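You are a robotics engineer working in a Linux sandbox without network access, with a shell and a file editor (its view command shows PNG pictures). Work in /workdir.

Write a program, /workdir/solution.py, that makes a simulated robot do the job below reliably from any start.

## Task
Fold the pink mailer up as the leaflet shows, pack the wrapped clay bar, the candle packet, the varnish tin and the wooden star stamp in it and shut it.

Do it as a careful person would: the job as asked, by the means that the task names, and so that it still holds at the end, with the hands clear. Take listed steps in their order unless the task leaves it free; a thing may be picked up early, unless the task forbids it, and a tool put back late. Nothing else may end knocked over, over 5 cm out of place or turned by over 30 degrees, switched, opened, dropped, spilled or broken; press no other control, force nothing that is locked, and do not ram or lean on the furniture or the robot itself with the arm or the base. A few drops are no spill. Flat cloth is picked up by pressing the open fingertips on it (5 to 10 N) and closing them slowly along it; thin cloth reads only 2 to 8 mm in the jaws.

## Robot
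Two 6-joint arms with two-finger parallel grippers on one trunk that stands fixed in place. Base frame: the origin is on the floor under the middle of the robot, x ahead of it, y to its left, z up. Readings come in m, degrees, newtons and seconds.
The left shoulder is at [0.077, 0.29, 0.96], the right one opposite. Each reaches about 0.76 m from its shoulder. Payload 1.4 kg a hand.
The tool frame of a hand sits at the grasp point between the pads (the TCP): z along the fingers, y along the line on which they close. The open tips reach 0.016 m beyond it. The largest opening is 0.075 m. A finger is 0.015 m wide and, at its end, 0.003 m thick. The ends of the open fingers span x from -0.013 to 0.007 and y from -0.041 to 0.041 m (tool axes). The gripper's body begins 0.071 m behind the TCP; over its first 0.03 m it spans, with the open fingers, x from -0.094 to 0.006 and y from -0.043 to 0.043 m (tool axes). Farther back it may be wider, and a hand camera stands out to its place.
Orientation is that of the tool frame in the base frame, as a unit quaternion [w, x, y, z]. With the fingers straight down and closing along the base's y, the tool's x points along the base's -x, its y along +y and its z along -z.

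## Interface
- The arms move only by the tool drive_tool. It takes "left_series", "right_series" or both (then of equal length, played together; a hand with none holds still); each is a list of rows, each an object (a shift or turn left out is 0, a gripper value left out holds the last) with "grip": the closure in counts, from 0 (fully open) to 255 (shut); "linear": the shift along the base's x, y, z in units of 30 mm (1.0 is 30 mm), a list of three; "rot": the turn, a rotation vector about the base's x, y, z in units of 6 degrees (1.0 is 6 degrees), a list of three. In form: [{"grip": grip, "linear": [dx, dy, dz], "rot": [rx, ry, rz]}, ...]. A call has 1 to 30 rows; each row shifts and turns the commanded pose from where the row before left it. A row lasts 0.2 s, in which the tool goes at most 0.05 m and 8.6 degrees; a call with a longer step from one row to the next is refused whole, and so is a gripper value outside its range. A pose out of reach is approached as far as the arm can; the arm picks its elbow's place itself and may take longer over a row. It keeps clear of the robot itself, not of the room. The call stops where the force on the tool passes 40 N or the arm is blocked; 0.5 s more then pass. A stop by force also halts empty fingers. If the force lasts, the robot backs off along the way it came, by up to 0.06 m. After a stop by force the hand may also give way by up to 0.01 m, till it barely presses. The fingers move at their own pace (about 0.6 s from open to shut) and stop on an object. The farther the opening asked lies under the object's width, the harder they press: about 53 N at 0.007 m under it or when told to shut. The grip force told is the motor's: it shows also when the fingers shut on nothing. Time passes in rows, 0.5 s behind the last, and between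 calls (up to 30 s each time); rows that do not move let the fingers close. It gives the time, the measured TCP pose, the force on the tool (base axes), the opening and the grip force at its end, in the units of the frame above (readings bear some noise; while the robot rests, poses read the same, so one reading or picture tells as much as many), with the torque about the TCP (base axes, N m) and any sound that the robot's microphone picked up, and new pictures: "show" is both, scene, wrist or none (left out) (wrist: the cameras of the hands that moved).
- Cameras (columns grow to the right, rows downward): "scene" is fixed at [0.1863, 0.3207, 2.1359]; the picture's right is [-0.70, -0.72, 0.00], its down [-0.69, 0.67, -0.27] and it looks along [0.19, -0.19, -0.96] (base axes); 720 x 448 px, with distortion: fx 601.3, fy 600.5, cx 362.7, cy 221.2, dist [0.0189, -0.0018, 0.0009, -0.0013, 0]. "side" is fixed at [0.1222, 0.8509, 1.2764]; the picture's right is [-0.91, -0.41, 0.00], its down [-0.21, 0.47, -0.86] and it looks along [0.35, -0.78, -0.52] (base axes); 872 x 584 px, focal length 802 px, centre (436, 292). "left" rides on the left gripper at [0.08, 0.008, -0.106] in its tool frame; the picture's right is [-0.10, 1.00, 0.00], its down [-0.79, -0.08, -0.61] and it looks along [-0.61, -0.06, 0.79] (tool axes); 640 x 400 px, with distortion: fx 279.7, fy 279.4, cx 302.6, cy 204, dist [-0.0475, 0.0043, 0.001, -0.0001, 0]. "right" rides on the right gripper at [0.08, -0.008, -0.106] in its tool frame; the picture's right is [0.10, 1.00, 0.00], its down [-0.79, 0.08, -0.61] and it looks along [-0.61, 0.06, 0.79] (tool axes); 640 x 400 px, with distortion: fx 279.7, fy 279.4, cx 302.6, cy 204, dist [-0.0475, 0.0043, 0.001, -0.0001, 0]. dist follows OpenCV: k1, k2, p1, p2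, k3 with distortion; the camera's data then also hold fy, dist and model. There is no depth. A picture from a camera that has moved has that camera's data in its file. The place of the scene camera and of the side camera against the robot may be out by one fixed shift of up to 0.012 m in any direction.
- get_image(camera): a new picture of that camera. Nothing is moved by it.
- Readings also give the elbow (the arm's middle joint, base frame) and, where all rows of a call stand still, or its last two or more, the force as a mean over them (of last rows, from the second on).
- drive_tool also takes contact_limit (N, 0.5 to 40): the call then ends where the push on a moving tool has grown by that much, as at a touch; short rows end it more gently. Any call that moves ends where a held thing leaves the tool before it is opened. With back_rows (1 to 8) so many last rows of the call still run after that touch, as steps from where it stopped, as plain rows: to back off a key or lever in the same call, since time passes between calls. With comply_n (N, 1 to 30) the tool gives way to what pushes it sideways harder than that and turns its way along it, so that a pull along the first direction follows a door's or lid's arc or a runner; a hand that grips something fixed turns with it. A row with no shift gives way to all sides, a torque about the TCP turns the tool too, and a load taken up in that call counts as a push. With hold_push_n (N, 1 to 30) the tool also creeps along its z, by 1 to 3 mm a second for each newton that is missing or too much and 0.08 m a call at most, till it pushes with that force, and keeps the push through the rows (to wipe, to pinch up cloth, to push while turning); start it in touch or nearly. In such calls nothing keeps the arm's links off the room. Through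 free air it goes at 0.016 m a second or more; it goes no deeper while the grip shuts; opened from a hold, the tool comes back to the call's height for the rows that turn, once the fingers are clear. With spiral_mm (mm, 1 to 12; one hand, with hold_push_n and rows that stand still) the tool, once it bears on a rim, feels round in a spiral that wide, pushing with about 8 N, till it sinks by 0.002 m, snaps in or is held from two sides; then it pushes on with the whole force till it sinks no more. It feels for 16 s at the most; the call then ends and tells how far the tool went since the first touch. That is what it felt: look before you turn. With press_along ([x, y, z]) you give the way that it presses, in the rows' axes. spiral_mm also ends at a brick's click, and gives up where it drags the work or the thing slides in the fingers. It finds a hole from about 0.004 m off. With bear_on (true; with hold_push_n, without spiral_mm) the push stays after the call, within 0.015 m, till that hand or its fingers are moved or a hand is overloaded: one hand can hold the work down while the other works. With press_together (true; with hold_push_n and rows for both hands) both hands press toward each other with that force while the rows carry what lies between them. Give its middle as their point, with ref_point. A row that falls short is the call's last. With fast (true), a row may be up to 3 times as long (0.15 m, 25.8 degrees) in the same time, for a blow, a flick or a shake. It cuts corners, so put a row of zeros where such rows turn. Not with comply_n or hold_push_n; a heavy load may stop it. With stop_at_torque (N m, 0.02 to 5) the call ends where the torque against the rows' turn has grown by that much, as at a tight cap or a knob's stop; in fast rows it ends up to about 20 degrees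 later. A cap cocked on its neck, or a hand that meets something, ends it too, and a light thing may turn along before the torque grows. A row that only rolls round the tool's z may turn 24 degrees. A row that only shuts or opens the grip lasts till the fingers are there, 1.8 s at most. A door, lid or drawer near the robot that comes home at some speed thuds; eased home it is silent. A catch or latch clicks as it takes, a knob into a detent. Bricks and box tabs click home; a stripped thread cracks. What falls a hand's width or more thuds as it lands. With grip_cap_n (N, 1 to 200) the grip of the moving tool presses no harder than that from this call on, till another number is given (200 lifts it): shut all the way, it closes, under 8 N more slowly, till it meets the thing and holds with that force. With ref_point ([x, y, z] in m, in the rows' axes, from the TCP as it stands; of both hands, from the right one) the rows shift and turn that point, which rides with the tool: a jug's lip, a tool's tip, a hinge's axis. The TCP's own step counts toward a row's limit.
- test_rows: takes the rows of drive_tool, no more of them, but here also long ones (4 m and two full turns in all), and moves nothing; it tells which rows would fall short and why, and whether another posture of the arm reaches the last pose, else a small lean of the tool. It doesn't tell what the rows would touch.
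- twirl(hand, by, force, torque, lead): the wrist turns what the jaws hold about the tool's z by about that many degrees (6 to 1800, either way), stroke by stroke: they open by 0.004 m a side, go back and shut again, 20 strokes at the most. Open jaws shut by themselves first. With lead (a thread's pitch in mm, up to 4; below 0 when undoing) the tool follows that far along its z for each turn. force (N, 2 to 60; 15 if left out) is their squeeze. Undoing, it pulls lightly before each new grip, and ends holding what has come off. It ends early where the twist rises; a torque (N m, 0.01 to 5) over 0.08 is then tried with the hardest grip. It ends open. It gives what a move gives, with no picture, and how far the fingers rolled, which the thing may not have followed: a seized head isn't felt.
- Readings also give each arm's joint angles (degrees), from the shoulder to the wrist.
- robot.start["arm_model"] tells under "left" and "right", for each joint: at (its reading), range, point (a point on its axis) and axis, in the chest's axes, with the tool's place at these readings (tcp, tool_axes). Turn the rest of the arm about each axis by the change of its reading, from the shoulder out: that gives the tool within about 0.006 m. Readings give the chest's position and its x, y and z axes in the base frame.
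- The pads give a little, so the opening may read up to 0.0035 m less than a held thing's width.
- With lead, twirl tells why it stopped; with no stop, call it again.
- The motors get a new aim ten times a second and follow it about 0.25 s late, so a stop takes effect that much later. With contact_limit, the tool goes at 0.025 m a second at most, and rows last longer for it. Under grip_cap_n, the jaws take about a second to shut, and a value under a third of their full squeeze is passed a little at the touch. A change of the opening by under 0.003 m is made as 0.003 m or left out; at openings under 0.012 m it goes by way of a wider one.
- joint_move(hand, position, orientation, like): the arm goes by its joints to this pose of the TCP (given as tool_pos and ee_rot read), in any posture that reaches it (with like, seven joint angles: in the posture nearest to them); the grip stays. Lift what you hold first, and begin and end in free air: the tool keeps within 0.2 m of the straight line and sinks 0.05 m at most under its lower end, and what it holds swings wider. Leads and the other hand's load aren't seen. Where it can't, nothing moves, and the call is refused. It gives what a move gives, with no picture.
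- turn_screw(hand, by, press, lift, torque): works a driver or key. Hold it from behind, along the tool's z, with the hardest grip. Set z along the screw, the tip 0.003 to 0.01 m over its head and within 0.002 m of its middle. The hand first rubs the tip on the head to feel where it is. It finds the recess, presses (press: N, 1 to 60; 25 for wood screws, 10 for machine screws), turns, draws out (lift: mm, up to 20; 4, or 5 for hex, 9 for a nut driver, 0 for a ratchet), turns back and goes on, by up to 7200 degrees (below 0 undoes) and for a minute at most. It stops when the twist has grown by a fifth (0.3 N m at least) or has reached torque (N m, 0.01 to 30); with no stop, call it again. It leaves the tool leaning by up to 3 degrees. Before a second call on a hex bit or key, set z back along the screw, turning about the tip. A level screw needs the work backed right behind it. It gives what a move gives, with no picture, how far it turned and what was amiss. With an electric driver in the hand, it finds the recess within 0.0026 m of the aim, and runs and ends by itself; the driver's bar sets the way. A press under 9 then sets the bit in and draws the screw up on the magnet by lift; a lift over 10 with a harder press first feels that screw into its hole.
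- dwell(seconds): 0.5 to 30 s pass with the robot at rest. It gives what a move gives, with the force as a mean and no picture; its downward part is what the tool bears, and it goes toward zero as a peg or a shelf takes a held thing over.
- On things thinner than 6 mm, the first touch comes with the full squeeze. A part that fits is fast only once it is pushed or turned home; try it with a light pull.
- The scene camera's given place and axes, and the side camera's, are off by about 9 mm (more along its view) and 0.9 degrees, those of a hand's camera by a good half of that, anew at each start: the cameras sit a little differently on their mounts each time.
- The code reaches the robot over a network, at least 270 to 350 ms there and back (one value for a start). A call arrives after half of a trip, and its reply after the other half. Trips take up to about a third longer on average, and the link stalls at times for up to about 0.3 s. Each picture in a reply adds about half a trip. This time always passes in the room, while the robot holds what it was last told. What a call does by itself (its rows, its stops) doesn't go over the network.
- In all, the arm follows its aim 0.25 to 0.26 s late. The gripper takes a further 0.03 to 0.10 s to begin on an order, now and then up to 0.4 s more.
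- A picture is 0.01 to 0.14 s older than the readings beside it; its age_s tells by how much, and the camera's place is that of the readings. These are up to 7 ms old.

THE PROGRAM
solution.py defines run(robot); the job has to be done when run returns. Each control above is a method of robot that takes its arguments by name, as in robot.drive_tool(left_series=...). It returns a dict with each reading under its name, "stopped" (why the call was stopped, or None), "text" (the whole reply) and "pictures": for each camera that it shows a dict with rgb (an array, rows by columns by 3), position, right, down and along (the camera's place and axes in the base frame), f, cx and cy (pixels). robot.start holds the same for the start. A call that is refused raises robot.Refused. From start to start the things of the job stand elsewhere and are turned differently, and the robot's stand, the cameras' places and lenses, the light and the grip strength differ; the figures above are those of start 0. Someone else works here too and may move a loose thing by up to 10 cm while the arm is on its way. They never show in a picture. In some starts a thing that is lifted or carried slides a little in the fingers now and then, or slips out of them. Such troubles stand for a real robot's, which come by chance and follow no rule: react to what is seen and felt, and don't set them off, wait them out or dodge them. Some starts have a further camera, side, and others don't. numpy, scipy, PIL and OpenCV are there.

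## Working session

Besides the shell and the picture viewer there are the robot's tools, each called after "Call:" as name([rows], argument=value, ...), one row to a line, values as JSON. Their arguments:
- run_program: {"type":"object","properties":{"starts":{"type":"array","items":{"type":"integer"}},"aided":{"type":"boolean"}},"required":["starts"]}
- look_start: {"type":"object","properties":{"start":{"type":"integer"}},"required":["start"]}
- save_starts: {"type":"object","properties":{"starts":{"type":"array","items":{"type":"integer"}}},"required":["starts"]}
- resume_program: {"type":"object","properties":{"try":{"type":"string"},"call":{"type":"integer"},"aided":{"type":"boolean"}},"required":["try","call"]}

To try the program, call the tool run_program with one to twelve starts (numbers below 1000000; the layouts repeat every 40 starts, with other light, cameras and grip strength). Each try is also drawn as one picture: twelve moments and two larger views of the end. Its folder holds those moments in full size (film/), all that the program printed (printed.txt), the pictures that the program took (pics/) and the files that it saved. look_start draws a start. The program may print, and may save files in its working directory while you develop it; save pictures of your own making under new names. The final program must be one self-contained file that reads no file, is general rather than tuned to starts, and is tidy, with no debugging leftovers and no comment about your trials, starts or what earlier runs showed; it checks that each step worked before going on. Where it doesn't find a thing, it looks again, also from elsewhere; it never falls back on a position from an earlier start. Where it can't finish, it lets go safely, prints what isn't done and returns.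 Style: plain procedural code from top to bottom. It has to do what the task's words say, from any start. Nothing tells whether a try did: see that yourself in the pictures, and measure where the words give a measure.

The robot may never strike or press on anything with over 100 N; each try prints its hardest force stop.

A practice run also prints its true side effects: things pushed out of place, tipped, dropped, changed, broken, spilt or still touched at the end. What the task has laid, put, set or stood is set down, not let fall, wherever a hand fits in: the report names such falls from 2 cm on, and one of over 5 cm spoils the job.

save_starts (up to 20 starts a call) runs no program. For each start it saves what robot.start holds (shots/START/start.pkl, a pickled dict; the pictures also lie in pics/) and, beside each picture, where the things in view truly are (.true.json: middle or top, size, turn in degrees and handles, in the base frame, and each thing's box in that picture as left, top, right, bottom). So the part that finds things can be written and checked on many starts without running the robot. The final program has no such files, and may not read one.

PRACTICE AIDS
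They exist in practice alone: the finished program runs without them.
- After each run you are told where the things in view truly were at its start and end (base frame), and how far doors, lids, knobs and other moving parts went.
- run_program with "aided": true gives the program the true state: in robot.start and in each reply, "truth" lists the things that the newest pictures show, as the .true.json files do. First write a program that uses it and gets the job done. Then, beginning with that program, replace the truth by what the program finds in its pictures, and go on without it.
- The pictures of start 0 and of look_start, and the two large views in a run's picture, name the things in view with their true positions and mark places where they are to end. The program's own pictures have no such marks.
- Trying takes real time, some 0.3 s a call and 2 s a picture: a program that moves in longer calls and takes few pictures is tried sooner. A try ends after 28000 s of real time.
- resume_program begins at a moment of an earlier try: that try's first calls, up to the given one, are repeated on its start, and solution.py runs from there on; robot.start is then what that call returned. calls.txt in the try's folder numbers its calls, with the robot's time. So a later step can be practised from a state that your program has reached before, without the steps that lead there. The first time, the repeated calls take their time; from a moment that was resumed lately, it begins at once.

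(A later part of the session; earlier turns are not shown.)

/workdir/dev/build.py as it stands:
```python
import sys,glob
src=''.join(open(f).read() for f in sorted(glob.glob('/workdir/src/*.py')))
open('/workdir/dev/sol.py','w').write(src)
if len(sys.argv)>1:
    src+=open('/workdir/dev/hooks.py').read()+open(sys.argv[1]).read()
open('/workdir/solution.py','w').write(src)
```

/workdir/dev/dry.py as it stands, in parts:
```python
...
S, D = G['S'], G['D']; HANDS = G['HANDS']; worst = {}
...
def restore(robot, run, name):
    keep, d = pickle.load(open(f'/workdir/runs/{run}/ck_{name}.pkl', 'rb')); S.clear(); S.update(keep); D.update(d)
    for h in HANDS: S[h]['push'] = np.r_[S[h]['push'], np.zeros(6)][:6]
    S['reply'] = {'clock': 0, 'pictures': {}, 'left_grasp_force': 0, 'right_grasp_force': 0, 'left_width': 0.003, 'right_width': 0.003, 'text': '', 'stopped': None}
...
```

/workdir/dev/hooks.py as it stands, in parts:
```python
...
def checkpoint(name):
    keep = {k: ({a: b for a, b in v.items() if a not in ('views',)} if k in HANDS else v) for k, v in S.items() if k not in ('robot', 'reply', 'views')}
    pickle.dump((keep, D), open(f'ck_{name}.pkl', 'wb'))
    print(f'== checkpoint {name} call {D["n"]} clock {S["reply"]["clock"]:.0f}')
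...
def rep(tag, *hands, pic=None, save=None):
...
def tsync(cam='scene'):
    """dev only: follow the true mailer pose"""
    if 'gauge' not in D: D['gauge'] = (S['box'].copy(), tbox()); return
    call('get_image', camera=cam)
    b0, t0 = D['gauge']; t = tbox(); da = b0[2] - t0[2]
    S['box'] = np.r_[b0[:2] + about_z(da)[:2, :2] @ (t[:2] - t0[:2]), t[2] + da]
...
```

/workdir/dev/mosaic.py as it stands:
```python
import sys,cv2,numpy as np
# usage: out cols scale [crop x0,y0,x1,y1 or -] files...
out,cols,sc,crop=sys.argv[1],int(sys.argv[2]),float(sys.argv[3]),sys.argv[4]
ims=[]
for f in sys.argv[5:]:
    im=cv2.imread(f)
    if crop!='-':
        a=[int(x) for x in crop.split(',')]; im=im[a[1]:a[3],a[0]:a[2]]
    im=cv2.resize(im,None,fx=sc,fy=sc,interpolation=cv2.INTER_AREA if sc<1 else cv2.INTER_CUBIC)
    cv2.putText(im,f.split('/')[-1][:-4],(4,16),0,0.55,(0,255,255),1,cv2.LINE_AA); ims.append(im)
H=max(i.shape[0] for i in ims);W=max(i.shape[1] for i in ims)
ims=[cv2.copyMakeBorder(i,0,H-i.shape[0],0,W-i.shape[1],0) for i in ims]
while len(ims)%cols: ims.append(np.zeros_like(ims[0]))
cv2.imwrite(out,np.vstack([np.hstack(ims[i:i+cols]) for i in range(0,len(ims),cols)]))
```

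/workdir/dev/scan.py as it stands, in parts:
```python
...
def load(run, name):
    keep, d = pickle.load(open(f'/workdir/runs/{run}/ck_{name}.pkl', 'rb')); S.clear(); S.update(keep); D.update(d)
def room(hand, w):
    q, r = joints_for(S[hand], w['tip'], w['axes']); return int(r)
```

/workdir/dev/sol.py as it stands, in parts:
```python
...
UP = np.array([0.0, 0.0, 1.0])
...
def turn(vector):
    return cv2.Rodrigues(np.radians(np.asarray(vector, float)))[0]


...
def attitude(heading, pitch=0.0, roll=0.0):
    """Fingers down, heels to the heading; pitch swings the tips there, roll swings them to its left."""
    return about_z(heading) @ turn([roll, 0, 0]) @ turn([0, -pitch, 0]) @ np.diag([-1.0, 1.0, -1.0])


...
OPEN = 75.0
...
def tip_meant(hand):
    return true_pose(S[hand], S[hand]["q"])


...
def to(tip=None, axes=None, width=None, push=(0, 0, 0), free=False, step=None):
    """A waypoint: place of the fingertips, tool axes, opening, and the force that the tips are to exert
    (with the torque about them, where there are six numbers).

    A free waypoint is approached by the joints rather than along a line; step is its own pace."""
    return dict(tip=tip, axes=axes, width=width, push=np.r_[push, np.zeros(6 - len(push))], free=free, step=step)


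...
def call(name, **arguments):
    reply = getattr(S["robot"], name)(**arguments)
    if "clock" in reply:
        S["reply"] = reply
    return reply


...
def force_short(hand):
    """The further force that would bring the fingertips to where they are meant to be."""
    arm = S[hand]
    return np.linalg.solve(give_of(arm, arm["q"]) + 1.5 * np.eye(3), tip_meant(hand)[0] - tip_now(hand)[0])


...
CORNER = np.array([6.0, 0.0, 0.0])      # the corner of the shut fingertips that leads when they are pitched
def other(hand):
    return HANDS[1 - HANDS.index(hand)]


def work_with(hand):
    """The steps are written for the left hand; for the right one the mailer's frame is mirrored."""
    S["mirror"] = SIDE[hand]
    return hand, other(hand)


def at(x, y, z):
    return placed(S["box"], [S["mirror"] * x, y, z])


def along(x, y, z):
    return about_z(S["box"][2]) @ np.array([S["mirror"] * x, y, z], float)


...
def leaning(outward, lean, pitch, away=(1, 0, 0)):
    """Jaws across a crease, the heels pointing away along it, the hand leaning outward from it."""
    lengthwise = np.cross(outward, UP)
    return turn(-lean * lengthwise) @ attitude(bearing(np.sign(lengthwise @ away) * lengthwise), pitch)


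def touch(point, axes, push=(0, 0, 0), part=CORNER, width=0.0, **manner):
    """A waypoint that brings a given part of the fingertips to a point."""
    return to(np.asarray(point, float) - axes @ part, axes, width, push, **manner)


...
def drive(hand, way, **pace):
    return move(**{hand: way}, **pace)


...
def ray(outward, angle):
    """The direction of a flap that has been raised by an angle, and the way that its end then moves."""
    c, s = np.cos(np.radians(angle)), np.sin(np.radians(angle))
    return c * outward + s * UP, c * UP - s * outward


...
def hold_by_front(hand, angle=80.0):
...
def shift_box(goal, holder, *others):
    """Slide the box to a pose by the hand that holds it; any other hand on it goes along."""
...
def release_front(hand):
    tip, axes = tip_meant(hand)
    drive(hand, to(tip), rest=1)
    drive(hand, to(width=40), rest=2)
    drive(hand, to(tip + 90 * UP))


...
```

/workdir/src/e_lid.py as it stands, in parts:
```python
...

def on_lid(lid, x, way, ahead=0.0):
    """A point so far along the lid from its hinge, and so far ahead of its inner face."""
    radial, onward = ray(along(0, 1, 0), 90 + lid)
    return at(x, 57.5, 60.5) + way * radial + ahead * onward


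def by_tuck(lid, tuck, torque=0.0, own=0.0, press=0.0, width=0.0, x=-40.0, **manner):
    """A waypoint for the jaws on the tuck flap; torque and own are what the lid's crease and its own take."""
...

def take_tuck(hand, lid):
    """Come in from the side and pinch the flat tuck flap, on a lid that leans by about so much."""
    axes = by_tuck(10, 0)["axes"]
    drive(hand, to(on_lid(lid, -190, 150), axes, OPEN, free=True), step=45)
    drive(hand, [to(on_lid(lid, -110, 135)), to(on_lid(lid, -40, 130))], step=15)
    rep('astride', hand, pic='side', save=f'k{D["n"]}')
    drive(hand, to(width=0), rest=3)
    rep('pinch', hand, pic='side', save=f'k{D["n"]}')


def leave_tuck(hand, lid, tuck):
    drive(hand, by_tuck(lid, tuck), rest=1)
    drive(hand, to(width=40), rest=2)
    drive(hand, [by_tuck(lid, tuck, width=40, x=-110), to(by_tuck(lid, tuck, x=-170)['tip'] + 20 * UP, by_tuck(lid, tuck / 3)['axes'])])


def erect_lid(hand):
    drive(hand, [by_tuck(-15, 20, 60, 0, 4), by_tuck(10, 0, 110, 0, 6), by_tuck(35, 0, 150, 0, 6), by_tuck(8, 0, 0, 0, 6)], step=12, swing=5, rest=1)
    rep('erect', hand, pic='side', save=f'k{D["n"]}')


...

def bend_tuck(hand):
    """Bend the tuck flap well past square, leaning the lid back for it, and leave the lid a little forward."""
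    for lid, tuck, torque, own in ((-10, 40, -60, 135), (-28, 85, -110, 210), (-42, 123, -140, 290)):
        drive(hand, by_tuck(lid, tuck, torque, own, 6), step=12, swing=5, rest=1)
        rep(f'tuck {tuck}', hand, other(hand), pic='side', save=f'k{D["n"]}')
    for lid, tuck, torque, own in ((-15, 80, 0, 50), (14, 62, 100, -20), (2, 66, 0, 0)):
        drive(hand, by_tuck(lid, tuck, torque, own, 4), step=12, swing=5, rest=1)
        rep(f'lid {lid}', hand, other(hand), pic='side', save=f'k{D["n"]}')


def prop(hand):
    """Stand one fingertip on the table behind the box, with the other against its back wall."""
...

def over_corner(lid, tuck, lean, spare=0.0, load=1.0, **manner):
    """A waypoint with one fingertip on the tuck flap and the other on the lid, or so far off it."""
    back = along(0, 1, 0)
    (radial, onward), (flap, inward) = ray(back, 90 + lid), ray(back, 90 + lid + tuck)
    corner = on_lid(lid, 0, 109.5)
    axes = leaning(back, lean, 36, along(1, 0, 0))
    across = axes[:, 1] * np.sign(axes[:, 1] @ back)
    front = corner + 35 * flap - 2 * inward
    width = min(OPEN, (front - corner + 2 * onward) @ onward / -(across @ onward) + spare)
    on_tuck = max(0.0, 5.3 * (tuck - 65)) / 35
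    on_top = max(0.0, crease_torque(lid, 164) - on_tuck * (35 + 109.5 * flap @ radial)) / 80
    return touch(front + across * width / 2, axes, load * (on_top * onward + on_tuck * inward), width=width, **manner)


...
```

Call:
resume_program(try="066_start13", call=361, aided=true)

```text
start 13: the program ran to its end; ended at 854 s after 127 calls; force stops 0; side effects: kit box back is still touched; kit box flap is still touched; picture: runs/069_start13/film.png
truly, at the start (base frame, m): pink mailer middle [0.466, -0.103, 0.741], turned -84.0 degrees; wrapped clay bar middle [0.591, 0.197, 0.749], turned 14.0 degrees; pink mailer inside top [0.47, -0.103, 0.743], turned -84.0 degrees; candle packet middle [0.428, 0.214, 0.749], turned 76.0 degrees; varnish tin middle [0.506, -0.365, 0.749], turned 58.0 degrees; wooden star stamp middle [0.551, -0.446, 0.749], turned -12.0 degrees; pink mailer right front ear middle [0.393, -0.226, 0.741], turned to -0.0 degrees (shut 90.0, open 0.0); pink mailer front wall middle [0.381, -0.112, 0.741], turned to 0.0 degrees (shut 90.0, open 0.0); pink mailer right outer wall middle [0.478, -0.225, 0.741], turned to -0.0 degrees (shut 90.0, open 0.0); pink mailer right wall top middle [0.482, -0.258, 0.741], turned to 0.0 degrees (shut 90.0, open 0.0); pink mailer right inner wall middle [0.485, -0.29, 0.741], turned to 0.0 degrees (shut 90.0, open 0.0); pink mailer left front ear middle [0.37, 0.003, 0.741], turned to -0.0 degrees (shut 90.0, open 0.0); pink mailer right back ear middle [0.562, -0.209, 0.741], turned to 0.0 degrees (shut 90.0, open 0.0); pink mailer left wall top middle [0.45, 0.052, 0.741], turned to 0.0 degrees (shut 90.0, open 0.0); pink mailer left outer wall middle [0.454, 0.019, 0.741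], turned to -0.0 degrees (shut 90.0, open 0.0); pink mailer left inner wall middle [0.447, 0.084, 0.741], turned to 0.0 degrees (shut 90.0, open 0.0)
truly, at the end (base frame, m): pink mailer middle [0.425, 0.01, 0.741], turned -73.0 degrees; wrapped clay bar middle [0.387, 0.052, 0.752], turned 17.0 degrees; pink mailer inside top [0.429, 0.011, 0.743], turned -73.0 degrees; candle packet middle [0.406, 0.013, 0.752], turned -155.0 degrees; varnish tin middle [0.449, -0.028, 0.752], turned 85.0 degrees; wooden star stamp middle [0.405, -0.041, 0.752], turned 22.0 degrees; pink mailer lid middle [0.454, 0.019, 0.849], turned to 26.0 degrees (shut 90.0, open 0.0); pink mailer back wall middle [0.478, 0.027, 0.771], turned to 91.1 degrees (shut 90.0, open 0.0); pink mailer tuck flap middle [0.408, 0.005, 0.886], turned to 90.9 degrees (shut 90.0, open 0.0); pink mailer left lid wing middle [0.412, 0.09, 0.84], turned to 95.4 degrees (shut 90.0, open 0.0); pink mailer right wall top middle [0.451, -0.076, 0.801], turned to 89.5 degrees (shut 90.0, open 0.0); pink mailer front wall middle [0.37, -0.006, 0.771], turned to 89.5 degrees (shut 90.0, open 0.0); pink mailer right lid wing middle [0.484, -0.08, 0.85], turned to -0.4 degrees (shut 90.0, open 0.0); pink mailer left back ear middle [0.428, 0.106, 0.769], turned to 89.5 degrees (shut 90.0, open 0.0); pink mailer left wall top middle [0.398, 0.097, 0.801], turned to 88.0 degrees (shut 90.0, open 0.0); pink mailer right inner wall middle [0.45, -0.072, 0.772], turned to 89.8 degrees (shut 90.0, open 0.0)
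truly, parts that move: pink mailer right front ear turns from 90 (shut) to 0 (open) degrees: -0 at the start, -0 to 89.5 on the way, 89.5 at the end; pink mailer front wall turns from 90 (shut) to 0 (open) degrees: 0 at the start, 0 to 89.7 on the way, 89.5 at the end; pink mailer right outer wall turns from 90 (shut) to 0 (open) degrees: -0 at the start, -0 to 89.5 on the way, 89.5 at the end; pink mailer right wall top turns from 90 (shut) to 0 (open) degrees: 0 at the start, 0 to 90.2 on the way, 89.5 at the end; pink mailer right inner wall turns from 90 (shut) to 0 (open) degrees: 0 at the start, 0 to 89.8 on the way, 89.8 at the end; pink mailer left front ear turns from 90 (shut) to 0 (open) degrees: -0 at the start, -0 to -0 on the way, -0 at the end; pink mailer right back ear turns from 90 (shut) to 0 (open) degrees: 0 at the start, 0 to 89.5 on the way, 89.5 at the end; pink mailer left wall top turns from 90 (shut) to 0 (open) degrees: 0 at the start, 0 to 88.6 on the way, 88 at the end
```

```bash
cd /workdir; cat > dev/o.sh <<'E'
#!/bin/sh
cat /workdir/runs/$1*/out.txt | sed -E 's/ R\[[^]]*\]//g; s/ +/ /g; s/ (RT|RI|RO|RFE|RBE|LFE|LBE|LT|LI|LO|F|B)=[0-9]+//g'
E
chmod +x dev/o.sh; dev/o.sh 069; ls runs/069*/ | tr '\n' ' '
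```

```text
 grip: before [ 1. -0. 0.] after [ 0.3 -0.1 0.2]
[372] astride |l [-40.6 136.1 161.2] e[-0.6 -1.3 -1.8] F[ 1 1 -1] w75 | M[431. 5. -90.] z2 t0 TK=1 LID=-39
[374] pinch |l [-40.3 134.8 162.5] e[-0.3 -2.6 -0.4] F[ 1 2 -2] w2 | M[432. 5. -90.] z1 t0 TK=54 LID=-44
 ! 375 drive_tool the right forearm leant on something, up to 8 N
[376] erect |l [-49.1 64.9 193.5] e[-9.1 25.5 4.8] F[ 1 -4 -6] w2 | M[428. 10. -87.] z2 t0 TK=26 LID=-13
 box erect [431.1 -3.4 -90.5] err [ 2.9 -2.7 -1.8]
[385] wing |r [115.1 48.6 116.1] e[-0.9 -5.4 -4.5] F[-2 0 -1] w50 |l [-44.2 67.7 193.8] e[-8.2 24.2 5.1] F[ 1 -3 -6] w2 | M[428. 10. -87.] z1 t0 RW=4 TK=25 LID=-13
[388] wing |r [ 97.2 43. 116.8] e[-6.8 -8.1 -3.3] F[-1 0 0] w70 |l [-44.3 67.7 193.8] e[-8.2 24.2 5.1] F[ 1 -3 -6] w2 | M[428. 10. -87.] z1 t0 RW=1 TK=25 LID=-13
[391] wing |r [ 73.2 46.3 123.4] e[-10.8 -1.8 3.7] F[-2 1 -1] w70 |l [-44.3 67.7 193.7] e[-8.2 24.2 5. ] F[ 1 -3 -6] w2 | M[428. 9. -87.] z1 t0 RW=1 TK=25 LID=-13
[394] wing |r [ 58.9 51.1 126.9] e[-11.1 5. 7.5] F[-2 1 -1] w60 |l [-44. 66.8 193.9] e[-8. 23.3 5.2] F[ 1 -3 -7] w2 | M[426. 10. -88.] z1 t0 RW=1 TK=24 LID=-13
[397] wing |r [ 57.2 57.3 128.6] e[-0.8 18.1 10.1] F[-4 -1 -3] w36 |l [-42.2 63.5 193.9] e[-6.2 19.9 5.2] F[ 1 -2 -7] w2 | M[423. 9. -89.] z1 t0 RW=1 TK=23 LID=-12
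[400] crimp |r [ 58.8 61.2 130.2] e[ 0.8 15.2 10.7] F[-1 -1 -3] w2 | M[451. 8. -89.] z2 t0 RW=1 TK=-2 LID=11
[403] free |r [191.5 49.4 118.1] e[-0.5 2.3 -1.5] F[ 1 -1 2] w56 | M[451. 8. -89.] z1 t0 TK=-1 RW=1 LID=11
 box wing [428.2 -0.7 -88.7] err [-22.9 2.7 2. ]
== checkpoint right call 404 clock 736
 box left go [451.1 -3.4 -90.7] err [-0.9 3. 0. ]
[411] astride |r [ 39.4 36.9 185.9] e[-0.6 -2.4 -3.3] F[-1 1 -1] w75 | M[452. 5. -89.] z1 t0 TK=10 RW=1 LID=-1
[413] pinch |r [ 38.8 42.3 188.3] e[-1.2 3. -0.9] F[ 0 0 -1] w2 | M[451. 5. -89.] z2 t0 TK=6 RW=1 LID=4
[419] wing |l [-116.8 59.7 123.4] e[-0.8 5.7 2.9] F[ 2 -2 -2] w50 |r [ 40.7 38.3 185.1] e[ 0.7 -1.1 -3.6] F[ 1 0 -4] w2 | M[449. 5. -88.] z1 t0 LW=22 RW=1 LID=6
[422] wing |l [-108.8 54.4 122.5] e[-4.8 3.3 2.3] F[ 5 0 -3] w70 |r [ 40.5 37.3 185.3] e[ 0.5 -2.1 -3.4] F[ 0 0 -5] w2 | M[448. 5. -88.] z1 t0 LW=49 RW=1 LID=6
[425] wing |l [-81.2 45.9 121. ] e[ 2.8 -2.2 1.3] F[ 4 1 -1] w70 |r [ 40.6 38.2 185.5] e[ 0.6 -1.2 -3.2] F[ 0 0 -5] w2 | M[449. 5. -88.] z1 t0 LW=102 TK=1 LID=6 RW=1
[428] wing |l [-63.9 46.2 124. ] e[6.1 0.1 4.6] F[ 3 1 -2] w60 |r [ 40.6 40.8 185.8] e[ 0.5 1.4 -2.9] F[ 1 0 -5] w2 | M[449. 5. -89.] z1 t0 LW=130 TK=3 LID=4 RW=1
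[431] wing |l [-51.7 34.7 121.3] e[ 6.3 -4.4 2.9] F[ 3 1 -2] w36 |r [ 40.4 42.9 186.2] e[ 0.4 3.5 -2.5] F[ 1 -1 -4] w2 | M[450. 5. -89.] z1 t0 LW=139 TK=4 LID=3 RW=1
[434] crimp |l [-54.6 43.2 122.3] e[ 3.4 -2.9 2.8] F[-1 0 -1] w6 | M[449. 5. -88.] z1 t0 LW=172 LID=7 RW=1
[437] free |l [-191.5 47.5 118. ] e[ 0.5 0.4 -1.6] F[-1 0 2] w55 | M[449. 5. -88.] z1 t0 TK=1 RW=1 LID=6 LW=96
 box wing [452. -6.4 -90.7] err [ 3. -0.1 -1. ]
== checkpoint wings call 438 clock 776
 grip: before [-1. 0. 1.] after [0.1 0. 0.8]
[448] tuck 40 |r [ 39.5 65.3 183.5] e[-0.5 -1.2 -2.1] F[-1 3 -6] w2 |l [-51.1 -56.5 25. ] e[-1.8 -2.5 -0.3] F[-1 0 -8] w2 | M[420. 10. -74.] z1 t0 TK=40 RW=1 LID=-11 LW=96
[450] tuck 85 |r [ 39.7 94. 162.1] e[-0.3 1.9 -5.9] F[ 0 0 -6] w2 |l [-51.4 -56.3 24.8] e[-2.2 -2.2 -0.4] F[-1 0 -9] w2 | M[420. 10. -74.] z1 t0 TK=88 RW=1 LID=-31 LW=96
[452] tuck 123 |r [ 38.5 115.3 138.8] e[-1.5 4.3 -6.2] F[ 1 -2 -5] w2 |l [-51.4 -56.3 24.8] e[-2.2 -2.2 -0.4] F[-1 0 -9] w2 | M[420. 10. -74.] z1 t0 TK=127 RW=1 LID=-46 LW=96
[454] lid -15 |r [ 38.7 68.7 173.5] e[-1.3 1.1 -1.1] F[ 1 -3 -5] w2 |l [-51.5 -56.4 24.8] e[-2.3 -2.3 -0.5] F[-1 0 -9] w2 | M[420. 10. -74.] z1 t0 TK=83 RW=1 LID=-17 LW=96
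[456] lid 14 |r [ 39.3 14.5 172.3] e[-0.7 2.9 0.8] F[ 2 -3 -5] w2 |l [-51.5 -56.4 24.8] e[-2.3 -2.4 -0.5] F[-1 0 -9] w2 | M[420. 10. -74.] z1 t0 TK=66 RW=1 LID=11 LW=96
[458] lid 2 |r [ 40.4 38.3 178.8] e[0.4 3.2 1.4] F[ 3 -5 -4] w2 |l [-51.2 -56.2 24.9] e[-2. -2.1 -0.3] F[-1 0 -9] w2 | M[420. 11. -74.] z1 t0 TK=69 RW=1 LID=-1 LW=96
[463] T1 | M[420. 11. -74.] z2 t0 RW=1 LW=96 LID=-2
 box T1 [421.3 -0.7 -74.7] err [ 1.1 -1.2 -0. ]
== checkpoint T1 call 467 clock 820
[471] prop |l [-1.3 95.2 12.4] e[-5.5 2.5 -4.1] F[ 1 0 -16] w65 | M[420. 11. -73.] z1 t0 LID=-2 RW=1 LW=96
== checkpoint prop call 471 clock 829
[474] close (2, 66, -8, 12) |r [ -8.9 41. 190.3] e[-4.1 -2.9 -1.3] F[1 1 1] w45 |l [-1.5 94.8 11.9] e[-5.7 2.1 -4.5] F[ 1 0 -16] w65 | M[420. 11. -73.] z1 t0 TK=81 LID=-3 LW=96 RW=1
[476] close (20, 72, -4, 12) |r [ -8.6 5.7 167.4] e[-3.7 -3. -2. ] F[ 0 0 -1] w48 |l [-1.5 94.8 11.9] e[-5.7 2.1 -4.5] F[ 1 0 -16] w65 | M[420. 11. -73.] z1 t0 TK=84 LID=15 LW=96 RW=1
[478] close (36, 80, -2, 10) |r [ -7.5 -9.8 142.2] e[-2.7 2.8 2.3] F[-1 1 -4] w53 |l [-1.3 95. 11.8] e[-5.4 2.3 -4.6] F[ 1 0 -16] w65 | M[420. 11. -73.] z1 t0 TK=92 LID=27 LW=96 RW=1
[480] close (45, 90, -8, 4) |r [ -2.5 -14.9 121.2] e[ 2.3 6.8 -0.3] F[-1 3 -4] w50 |l [-1.3 95. 11.8] e[-5.4 2.3 -4.6] F[ 1 0 -16] w65 | M[420. 11. -73.] z1 t0 TK=105 LID=38 LW=96 RW=1
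[482] close (50, 102, -16) |r [ 0.5 -11.5 112. ] e[ 5.3 12.9 1.7] F[-2 4 -5] w44 |l [-1.1 95.3 12.7] e[-5.2 2.6 -3.7] F[ 1 0 -16] w65 | M[425. 10. -73.] z1 t0 TK=117 LID=42 LW=95 RW=1
[484] close (54, 113, -22) |r [ 1.7 -9.4 106.1] e[ 6.5 13.8 3.9] F[-2 5 -5] w40 |l [-1.4 95. 12.4] e[-5.6 2.3 -4. ] F[ 1 0 -16] w65 | M[425. 10. -73.] z1 t0 TK=126 LID=46 LW=95
[486] close (62, 113, -22) |r [ 0.8 8.6 103.4] e[ 5.6 33.1 14.4] F[-2 4 -5] w46 |l [-1.4 94.8 12.2] e[-5.6 2.1 -4.2] F[ 1 0 -16] w65 | M[425. 10. -73.] z1 t0 TK=126 LID=30 LW=95
[488] close (70, 111, -20) |r [ 1. 15.6 92.8] e[ 5.8 37.8 17.2] F[ 2 -3 3] w54 |l [-1.4 94.9 12.3] e[-5.5 2.1 -4.2] F[ 1 0 -16] w65 | M[425. 10. -73.] z1 t0 LID=26 TK=91 LW=95
== checkpoint entered call 488 clock 853
T1_scene.png T1_side.png calls.txt ck_T1.pkl ck_entered.pkl ck_prop.pkl ck_right.pkl ck_wings.pkl film film.png k371_side.png k373_side.png k375_side.png k410_side.png k412_side.png k447_side.png k449_side.png k451_side.png k453_side.png k455_side.png k457_side.png k470_side.png k473_side.png k475_side.png k477_side.png k479_side.png k481_side.png k483_side.png k485_side.png k487_side.png out.txt pics printed.txt solution.py w383_scene.png w383_side.png w386_scene.png w386_side.png w389_scene.png w389_side.png w392_scene.png w392_side.png w395_scene.png w395_side.png w398_scene.png w398_side.png w401_scene.png w401_side.png w417_scene.png w417_side.png w420_scene.png w420_side.png w423_scene.png w423_side.png w426_scene.png w426_side.png w429_scene.png w429_side.png w432_scene.png w432_side.png w435_scene.png w435_side.png 
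```

```bash
cd /workdir; r=runs/069_start13; python3 dev/mosaic.py tmp/m.png 4 0.9 230,60,650,400 $r/k371_side.png $r/k373_side.png $r/k375_side.png $r/T1_side.png $r/k473_side.png $r/k475_side.png $r/k477_side.png $r/k479_side.png $r/k481_side.png $r/k483_side.png $r/k485_side.png $r/k487_side.png
```

```text
(no output)
```

View /workdir/tmp/m.png

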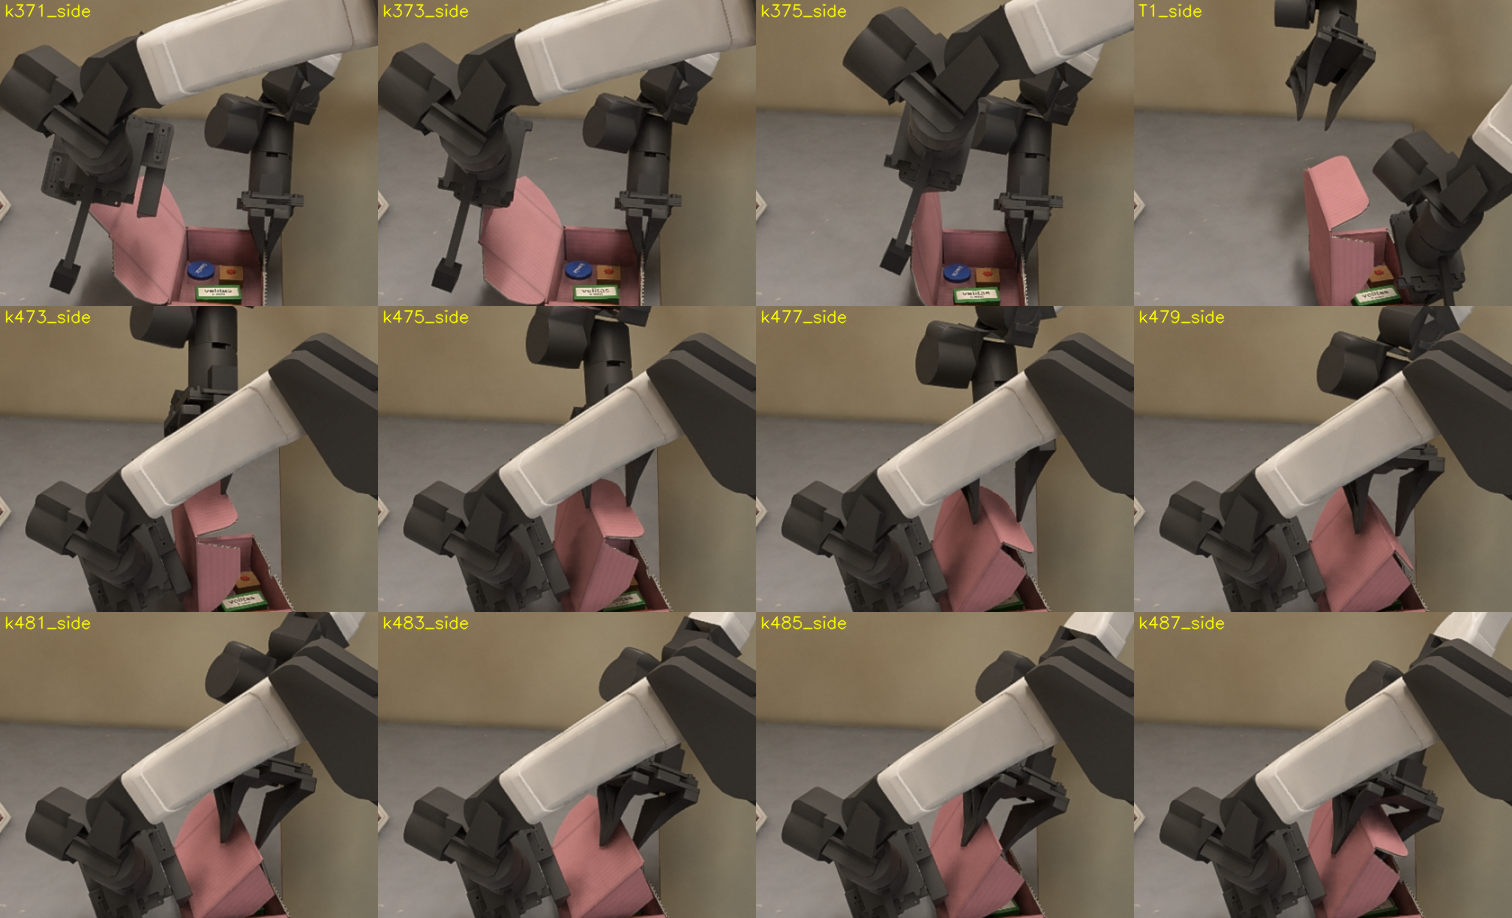

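```bash
cd /workdir; export OMP_NUM_THREADS=1 OPENBLAS_NUM_THREADS=1
python3 - <<'E'
s=open('src/e_lid.py').read()
a=s.index('def take_tuck'); b=s.index('def leave_tuck')
s=s[:a]+'''def take_tuck(hand):
    """Come in from the side and pinch the flat tuck flap."""
    drive(hand, [by_tuck(UPRIGHT, 0, width=56, x=-190), by_tuck(UPRIGHT, 0, width=56)], step=20)
    drive(hand, to(width=0), rest=3)
    drive(hand, by_tuck(UPRIGHT, 0, 150, 0, 5))
    rep('pinch', hand, pic='side', save=f'k{D["n"]}')


'''+s[b:]
a=s.index('def erect_lid'); b=s.index('def bend_tuck')
s=s[:a]+'''def by_edge(lid, x=-60.0, width=0.0, torque=0.0, press=0.0, **manner):
    """A waypoint for the jaws on the lid's left edge; they lean with the lid as far as the arm can."""
    back = along(0, 1, 0)
    return to(on_lid(lid, x, 60), leaning(back, min(-lid, 12), 58, along(1, 0, 0)), width,
              np.r_[-press * UP, torque * np.cross(back, UP)], **manner)


def erect_lid(hand):
    drive(hand, by_edge(-39, -192, OPEN, free=True), step=45)
    drive(hand, by_edge(-39, -64, OPEN), step=15)
    rep('astride', hand, pic='side', save=f'k{D["n"]}')
    drive(hand, [by_edge(-28, -64, 45), by_edge(-18, -64, 20), by_edge(-12, -64, 0, 120)], step=6, rest=3)
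    rep('pinch', hand, pic='side', save=f'k{D["n"]}')
    drive(hand, [by_edge(16, -64, 0, 220, 5), by_edge(UPRIGHT, -64, 0, 150, 6)], swing=4, rest=1)
    rep('erect', hand, pic='side', save=f'k{D["n"]}')


def by_wing(beyond, ahead, width=70.0, push=(0, 0), **manner):
    """A waypoint for the leading finger's pad, so far beyond the wing's crease and so far ahead of the lid."""
    out, back = along(-1, 0, 0), along(0, 1, 0)
    return to(on_lid(UPRIGHT, -82 - beyond, 60, ahead - width / 2), by_edge(UPRIGHT)["axes"], width,
              push[0] * out + push[1] * ray(back, 90 + UPRIGHT)[1], **manner)


def fold_wing(hand):
    """Push the left wing round with one finger and squeeze it against the lid, which the hand then holds."""
    for way in ([by_wing(36, 0, 30, (0, 1)), by_wing(34, 20, 50, (-1, 1.5))], [by_wing(22, 33, push=(-2, 1))], [by_wing(2, 36, push=(-3.5, 0))],
                [by_wing(-12, 33, 60, (-3.5, -1))], [by_wing(-24, 28, 36, (-3, 0))]):
        drive(hand, way, step=6, rest=1)
    rep('wing', hand, other(hand), pic='side', save=f'w{D["n"]}')
    drive(hand, by_wing(-24, 3, 0), rest=3)
    rep('crimp', hand, other(hand), pic='side', save=f'w{D["n"]}')
    drive(hand, to(push=by_edge(UPRIGHT, torque=150, press=6)["push"]))


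def leave_wing(hand):
    drive(hand, to())
    drive(hand, [by_wing(-24, 20, 36), by_wing(-8, 36, 56), by_wing(25, 36, 56), by_wing(110, 30, 56)], step=12)


def fold_wings():
    hand, helper = work_with('left')
    erect_lid(hand)
    release_front(helper)
    work_with('right')
    drive(helper, by_wing(110, -18, 20, free=True), step=45)
    drive(helper, by_wing(36, -18, 20))
    fold_wing(helper)
    work_with('left')
    drive(hand, to())
    drive(hand, [by_edge(UPRIGHT, -64, 30), by_edge(UPRIGHT, -152, 30), by_wing(70, -18, 20), by_wing(36, -18, 20)], step=15)
    fold_wing(hand)
    work_with('right')
    leave_wing(helper)
    take_tuck(helper)
    work_with('left')
    leave_wing(hand)


'''+s[b:]
s=s.replace("def on_lid","UPRIGHT = 8.0       # the lid's lean while its wings are folded\n\n\ndef on_lid")
a=s.index('def over_corner')
s=s[:a]+'''def over_corner(lid, tuck, lean, spare=0.0, load=(0, 0), **manner):
    """A waypoint with one fingertip on the tuck flap and the other on the lid, or so far off it."""
    back = along(0, 1, 0)
    (radial, onward), (flap, inward) = ray(back, 90 + lid), ray(back, 90 + lid + tuck)
    corner = on_lid(lid, 0, 109.5)
    axes = leaning(back, lean, 36, along(1, 0, 0))
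    across = axes[:, 1] * np.sign(axes[:, 1] @ back)
    front = corner + 27 * flap - 2 * inward
    width = min(OPEN, (front - corner + 2 * onward) @ onward / -(across @ onward) + spare)
    return touch(front + across * width / 2, axes, load[0] * onward + load[1] * inward, width=width, **manner)


def shut_lid(hand):
    start = over_corner(2, 66, -8, 12)
    drive(hand, to(start["tip"] + 40 * UP, start["axes"], start["width"], free=True), step=45)
    more = np.zeros(3)
    for stage in ((2, 66, -8, 12), (20, 72, -4, 12, (0, 1.5)), (36, 82, -2, 6, (0, 3)), (44, 94, -8, 0, (0.5, 4)), (50, 106, -14, 0, (1.5, 5)), (55, 114, -18, 0, (2.5, 5.5)),
                  (62, 114, -20, 0, (3, 5.5)), (68, 112, -20, 0, (3, 5.5)), (74, 108, -20, 0, (3, 5))):
        way = over_corner(*stage)
        way["push"][:3] += more
        drive(hand, way, step=6, swing=4, rest=2)
        more += 0.5 * force_short(hand) * (stage[0] > 30)
        rep(f'close {stage[:2]} {more}', hand, pic='side', save=f'k{D["n"]}')
    checkpoint('entered')
    axes = leaning(along(0, 1, 0), 0, 36, along(1, 0, 0))
    for lid, force in ((76, 4), (84, 5), (90, 6), (93, 9)):
        drive(hand, touch(on_lid(lid, 0, 85, -2) + along(0, -27, 0), turn(-30 * np.cross(UP, along(0, 1, 0))) @ axes if 0 else leaning(along(0, 1, 0), -20, 36, along(1, 0, 0)), -force * UP, width=58) if 0 else
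              touch(on_lid(lid, 0, 85, -2), leaning(along(0, 1, 0), -20, 36, along(1, 0, 0)), -force * UP, CORNER + [0, 30 * np.sign(axes[:, 1] @ along(0, 1, 0)), 0], 60), step=5, rest=2)
        rep(f'press {lid}', hand, pic='side', save=f'k{D["n"]}')
    drive(hand, to(tip_meant(hand)[0] + 60 * UP), step=8)
    rep('free', hand, pic='side scene', save=f'k{D["n"]}')
'''
import re
s=re.sub(r"touch\(on_lid\(lid, 0, 85, -2\) \+ along.*?else\n +","",s,flags=re.S)
open('src/e_lid.py','w').write(s)
E
cat > dev/e3.py <<'E'
def chk(tag):
    a=S['box'].copy(); tsync(); print('   box',tag,a,'err',a-S['box'])
def run(robot):
    restore(robot,'066_start13','packed')
    hand, helper = work_with('left'); hold_by_front(helper,89); shift_box(np.array([430.,0,-90]),helper)
    fold_wings(); chk('wings')
    checkpoint('wings')
    hold_by_front(hand,89); shift_box(np.array([425.,0,-74]),hand,helper)
    work_with('right'); bend_tuck(helper); leave_tuck(helper,2,66)
    release_front(hand); chk('T1')
    checkpoint('T1')
    work_with('left'); drive(hand,[to(at(-230,-40,130),free=True,axes=attitude(-40,30))]); prop(hand)
    checkpoint('prop')
    work_with('right'); shut_lid(helper)
    call('dwell',seconds=5); rep('end',pic='side')
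E
python3 dev/build.py dev/e3.py; python3 dev/dry.py; tail -12 src/e_lid.py
```

```text
unreachable [-192.    95.3  107.1] (array([ -4. ,  73.4,  26.9,  99.6,  32.1, -93.9]), np.float64(-11.567430894253732)) from [-41.4  -2.9 103.4  73.3  77.7 -47.9]
FAIL GiveUp('a pose that the job needs is out of reach') ['run:1279', 'fold_wings:1127', 'erect_lid:1093', 'drive:711', 'move:241', '<genexpr>:241', 'leg_length:227', 'plan_leg:33', 'plan_leg:222']
rows 40
        way = over_corner(*stage)
        way["push"][:3] += more
        drive(hand, way, step=6, swing=4, rest=2)
        more += 0.5 * force_short(hand) * (stage[0] > 30)
        rep(f'close {stage[:2]} {more}', hand, pic='side', save=f'k{D["n"]}')
    checkpoint('entered')
    axes = leaning(along(0, 1, 0), 0, 36, along(1, 0, 0))
    for lid, force in ((76, 4), (84, 5), (90, 6), (93, 9)):
        drive(hand, touch(on_lid(lid, 0, 85, -2), leaning(along(0, 1, 0), -20, 36, along(1, 0, 0)), -force * UP, CORNER + [0, 30 * np.sign(axes[:, 1] @ along(0, 1, 0)), 0], 60), step=5, rest=2)
        rep(f'press {lid}', hand, pic='side', save=f'k{D["n"]}')
    drive(hand, to(tip_meant(hand)[0] + 60 * UP), step=8)
    rep('free', hand, pic='side scene', save=f'k{D["n"]}')
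```

```bash
cd /workdir; export OMP_NUM_THREADS=1 OPENBLAS_NUM_THREADS=1
cat > tmp/s1.py <<'E'
import sys; sys.path.insert(0,'/workdir')
from dev.scan import *
load('066_start13','packed')
for bx,by,yaw in ((430,0,-90),(430,0,-84),(470,0,-90)):
    S['box']=np.array([bx,by,yaw],float); print(S['box']); work_with('left')
    for lean in (0,6,12):
        print('  lean',lean,[ (p,[room('left',to(on_lid(-39,x,60),leaning(along(0,1,0),lean,p,along(1,0,0)))) for x in (-160,-64)]) for p in (45,52,58,65)])
    work_with('right'); print('  wing',[room('right',by_wing(*a)) for a in ((110,-18,20),(80,-18,20),(36,-18,20),(2,36),(-24,3,0),(110,30,56))])
E
python3 tmp/s1.py
```

```text
[430.   0. -90.]
  lean 0 [(45, [24, 34]), (52, [24, 37]), (58, [24, 31]), (65, [22, 24])]
  lean 6 [(45, [11, 21]), (52, [12, 28]), (58, [12, 30]), (65, [11, 23])]
  lean 12 [(45, [-6, 0]), (52, [-2, 14]), (58, [-1, 21]), (65, [-1, 22])]
  wing [26, 30, 31, 33, 35, 26]
[430.   0. -84.]
  lean 0 [(45, [36, 44]), (52, [36, 39]), (58, [29, 33]), (65, [22, 26])]
  lean 6 [(45, [25, 34]), (52, [28, 37]), (58, [29, 31]), (65, [22, 25])]
  lean 12 [(45, [13, 22]), (52, [17, 31]), (58, [19, 29]), (65, [21, 23])]
  wing [17, 24, 30, 31, 32, 16]
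[470.   0. -90.]
  lean 0 [(45, [10, 19]), (52, [11, 27]), (58, [11, 31]), (65, [9, 24])]
  lean 6 [(45, [-90, -90]), (52, [-90, -90]), (58, [-90, 12]), (65, [-90, 23])]
  lean 12 [(45, [-90, -90]), (52, [-90, -90]), (58, [-90, -90]), (65, [-90, -90])]
  wing [27, 30, 31, 33, 34, 26]
```

```bash
cd /workdir; export OMP_NUM_THREADS=1 OPENBLAS_NUM_THREADS=1
sed -i 's/min(-lid, 12)/min(-lid, 10)/; s/by_edge(-39, -192, OPEN, free=True)/by_edge(-39, -170, OPEN, free=True)/; s/by_edge(-12, -64, 0, 120)/by_edge(-10, -64, 0, 120)/' src/e_lid.py
sed -i 's/430.,0,-90/425.,15,-81/; s/; shift_box(np.array(\[425.,0,-74\]),hand,helper)//' dev/e3.py
python3 dev/build.py dev/e3.py; python3 dev/dry.py
```

```text
unreachable [  4.2 112.8  26.5] (array([ 16.1,  79. ,  29.5,  67.1,  41.3, -50.3]), -90.0) from [  3.1  64.3  45.1  81.4  41.2 -69.9]
FAIL GiveUp('a pose that the job needs is out of reach') ['run:1285', 'prop:1160', 'drive:711', 'move:241', '<genexpr>:241', 'leg_length:227', 'plan_leg:33', 'plan_leg:222']
rows 315
  room left J4 (6.0, 'run:1285>prop:1159')
```

```bash
cd /workdir; export OMP_NUM_THREADS=1 OPENBLAS_NUM_THREADS=1
sed -i 's/425.,15,-81/430.,0,-85/; s/    hold_by_front(hand,89)$/    hold_by_front(hand,89); shift_box(np.array([425.,0,-73]),hand,helper)/' dev/e3.py
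python3 dev/build.py dev/e3.py; python3 dev/dry.py
```

```text
rows 435
  room right J6 (4.6, 'run:1282>leave_tuck:1082')
```

Call:
resume_program(try="066_start13", call=361, aided=true)

```text
start 13: the program ran to its end; ended at 856 s after 112 calls; force stops 0; side effects: kit box flap is still touched; picture: runs/070_start13/film.png
truly, at the start (base frame, m): pink mailer middle [0.466, -0.103, 0.741], turned -84.0 degrees; wrapped clay bar middle [0.591, 0.197, 0.749], turned 14.0 degrees; pink mailer inside top [0.47, -0.103, 0.743], turned -84.0 degrees; candle packet middle [0.428, 0.214, 0.749], turned 76.0 degrees; varnish tin middle [0.506, -0.365, 0.749], turned 58.0 degrees; wooden star stamp middle [0.551, -0.446, 0.749], turned -12.0 degrees; pink mailer right front ear middle [0.393, -0.226, 0.741], turned to -0.0 degrees (shut 90.0, open 0.0); pink mailer front wall middle [0.381, -0.112, 0.741], turned to 0.0 degrees (shut 90.0, open 0.0); pink mailer right outer wall middle [0.478, -0.225, 0.741], turned to -0.0 degrees (shut 90.0, open 0.0); pink mailer right wall top middle [0.482, -0.258, 0.741], turned to 0.0 degrees (shut 90.0, open 0.0); pink mailer right inner wall middle [0.485, -0.29, 0.741], turned to 0.0 degrees (shut 90.0, open 0.0); pink mailer left front ear middle [0.37, 0.003, 0.741], turned to -0.0 degrees (shut 90.0, open 0.0); pink mailer right back ear middle [0.562, -0.209, 0.741], turned to 0.0 degrees (shut 90.0, open 0.0); pink mailer left wall top middle [0.45, 0.052, 0.741], turned to 0.0 degrees (shut 90.0, open 0.0); pink mailer left outer wall middle [0.454, 0.019, 0.741], turned to -0.0 degrees (shut 90.0, open 0.0); pink mailer left inner wall middle [0.447, 0.084, 0.741], turned to 0.0 degrees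 (shut 90.0, open 0.0)
truly, at the end (base frame, m): pink mailer middle [0.43, 0.017, 0.741], turned -69.0 degrees; candle packet middle [0.429, 0.022, 0.752], turned -151.0 degrees; varnish tin middle [0.473, -0.016, 0.752], turned 89.0 degrees; wooden star stamp middle [0.432, -0.03, 0.752], turned 24.0 degrees; pink mailer tuck flap middle [0.367, -0.007, 0.837], turned to 50.7 degrees (shut 90.0, open 0.0); pink mailer back wall middle [0.482, 0.036, 0.771], turned to 91.0 degrees (shut 90.0, open 0.0); pink mailer lid middle [0.435, 0.019, 0.824], turned to 63.3 degrees (shut 90.0, open 0.0); pink mailer front wall middle [0.377, -0.003, 0.771], turned to 90.7 degrees (shut 90.0, open 0.0); pink mailer right lid wing middle [0.453, -0.057, 0.806], turned to 103.2 degrees (shut 90.0, open 0.0); pink mailer left lid wing middle [0.399, 0.088, 0.806], turned to 102.7 degrees (shut 90.0, open 0.0); pink mailer right wall top middle [0.461, -0.068, 0.801], turned to 89.4 degrees (shut 90.0, open 0.0); pink mailer left wall top middle [0.398, 0.101, 0.801], turned to 87.9 degrees (shut 90.0, open 0.0); pink mailer left outer wall middle [0.397, 0.104, 0.771], turned to 89.5 degrees (shut 90.0, open 0.0); pink mailer right inner wall middle [0.46, -0.064, 0.772], turned to 89.9 degrees (shut 90.0, open 0.0); pink mailer right outer wall middle [0.463, -0.071, 0.771], turned to 89.5 degrees (shut 90.0, open 0.0); mailer leaflet middle [0.905, -0.006, 0.873], turned -90.0 degrees
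truly, parts that move: pink mailer right front ear turns from 90 (shut) to 0 (open) degrees: -0 at the start, -0 to 89.5 on the way, 89.5 at the end; pink mailer front wall turns from 90 (shut) to 0 (open) degrees: 0 at the start, 0 to 91.3 on the way, 90.7 at the end; pink mailer right outer wall turns from 90 (shut) to 0 (open) degrees: -0 at the start, -0 to 89.5 on the way, 89.5 at the end; pink mailer right wall top turns from 90 (shut) to 0 (open) degrees: 0 at the start, 0 to 90.2 on the way, 89.4 at the end; pink mailer right inner wall turns from 90 (shut) to 0 (open) degrees: 0 at the start, 0 to 89.9 on the way, 89.9 at the end; pink mailer left front ear turns from 90 (shut) to 0 (open) degrees: -0 at the start, -0 to -0 on the way, -0 at the end; pink mailer right back ear turns from 90 (shut) to 0 (open) degrees: 0 at the start, 0 to 89.5 on the way, 89.5 at the end; pink mailer left wall top turns from 90 (shut) to 0 (open) degrees: 0 at the start, 0 to 88.6 on the way, 87.9 at the end
```

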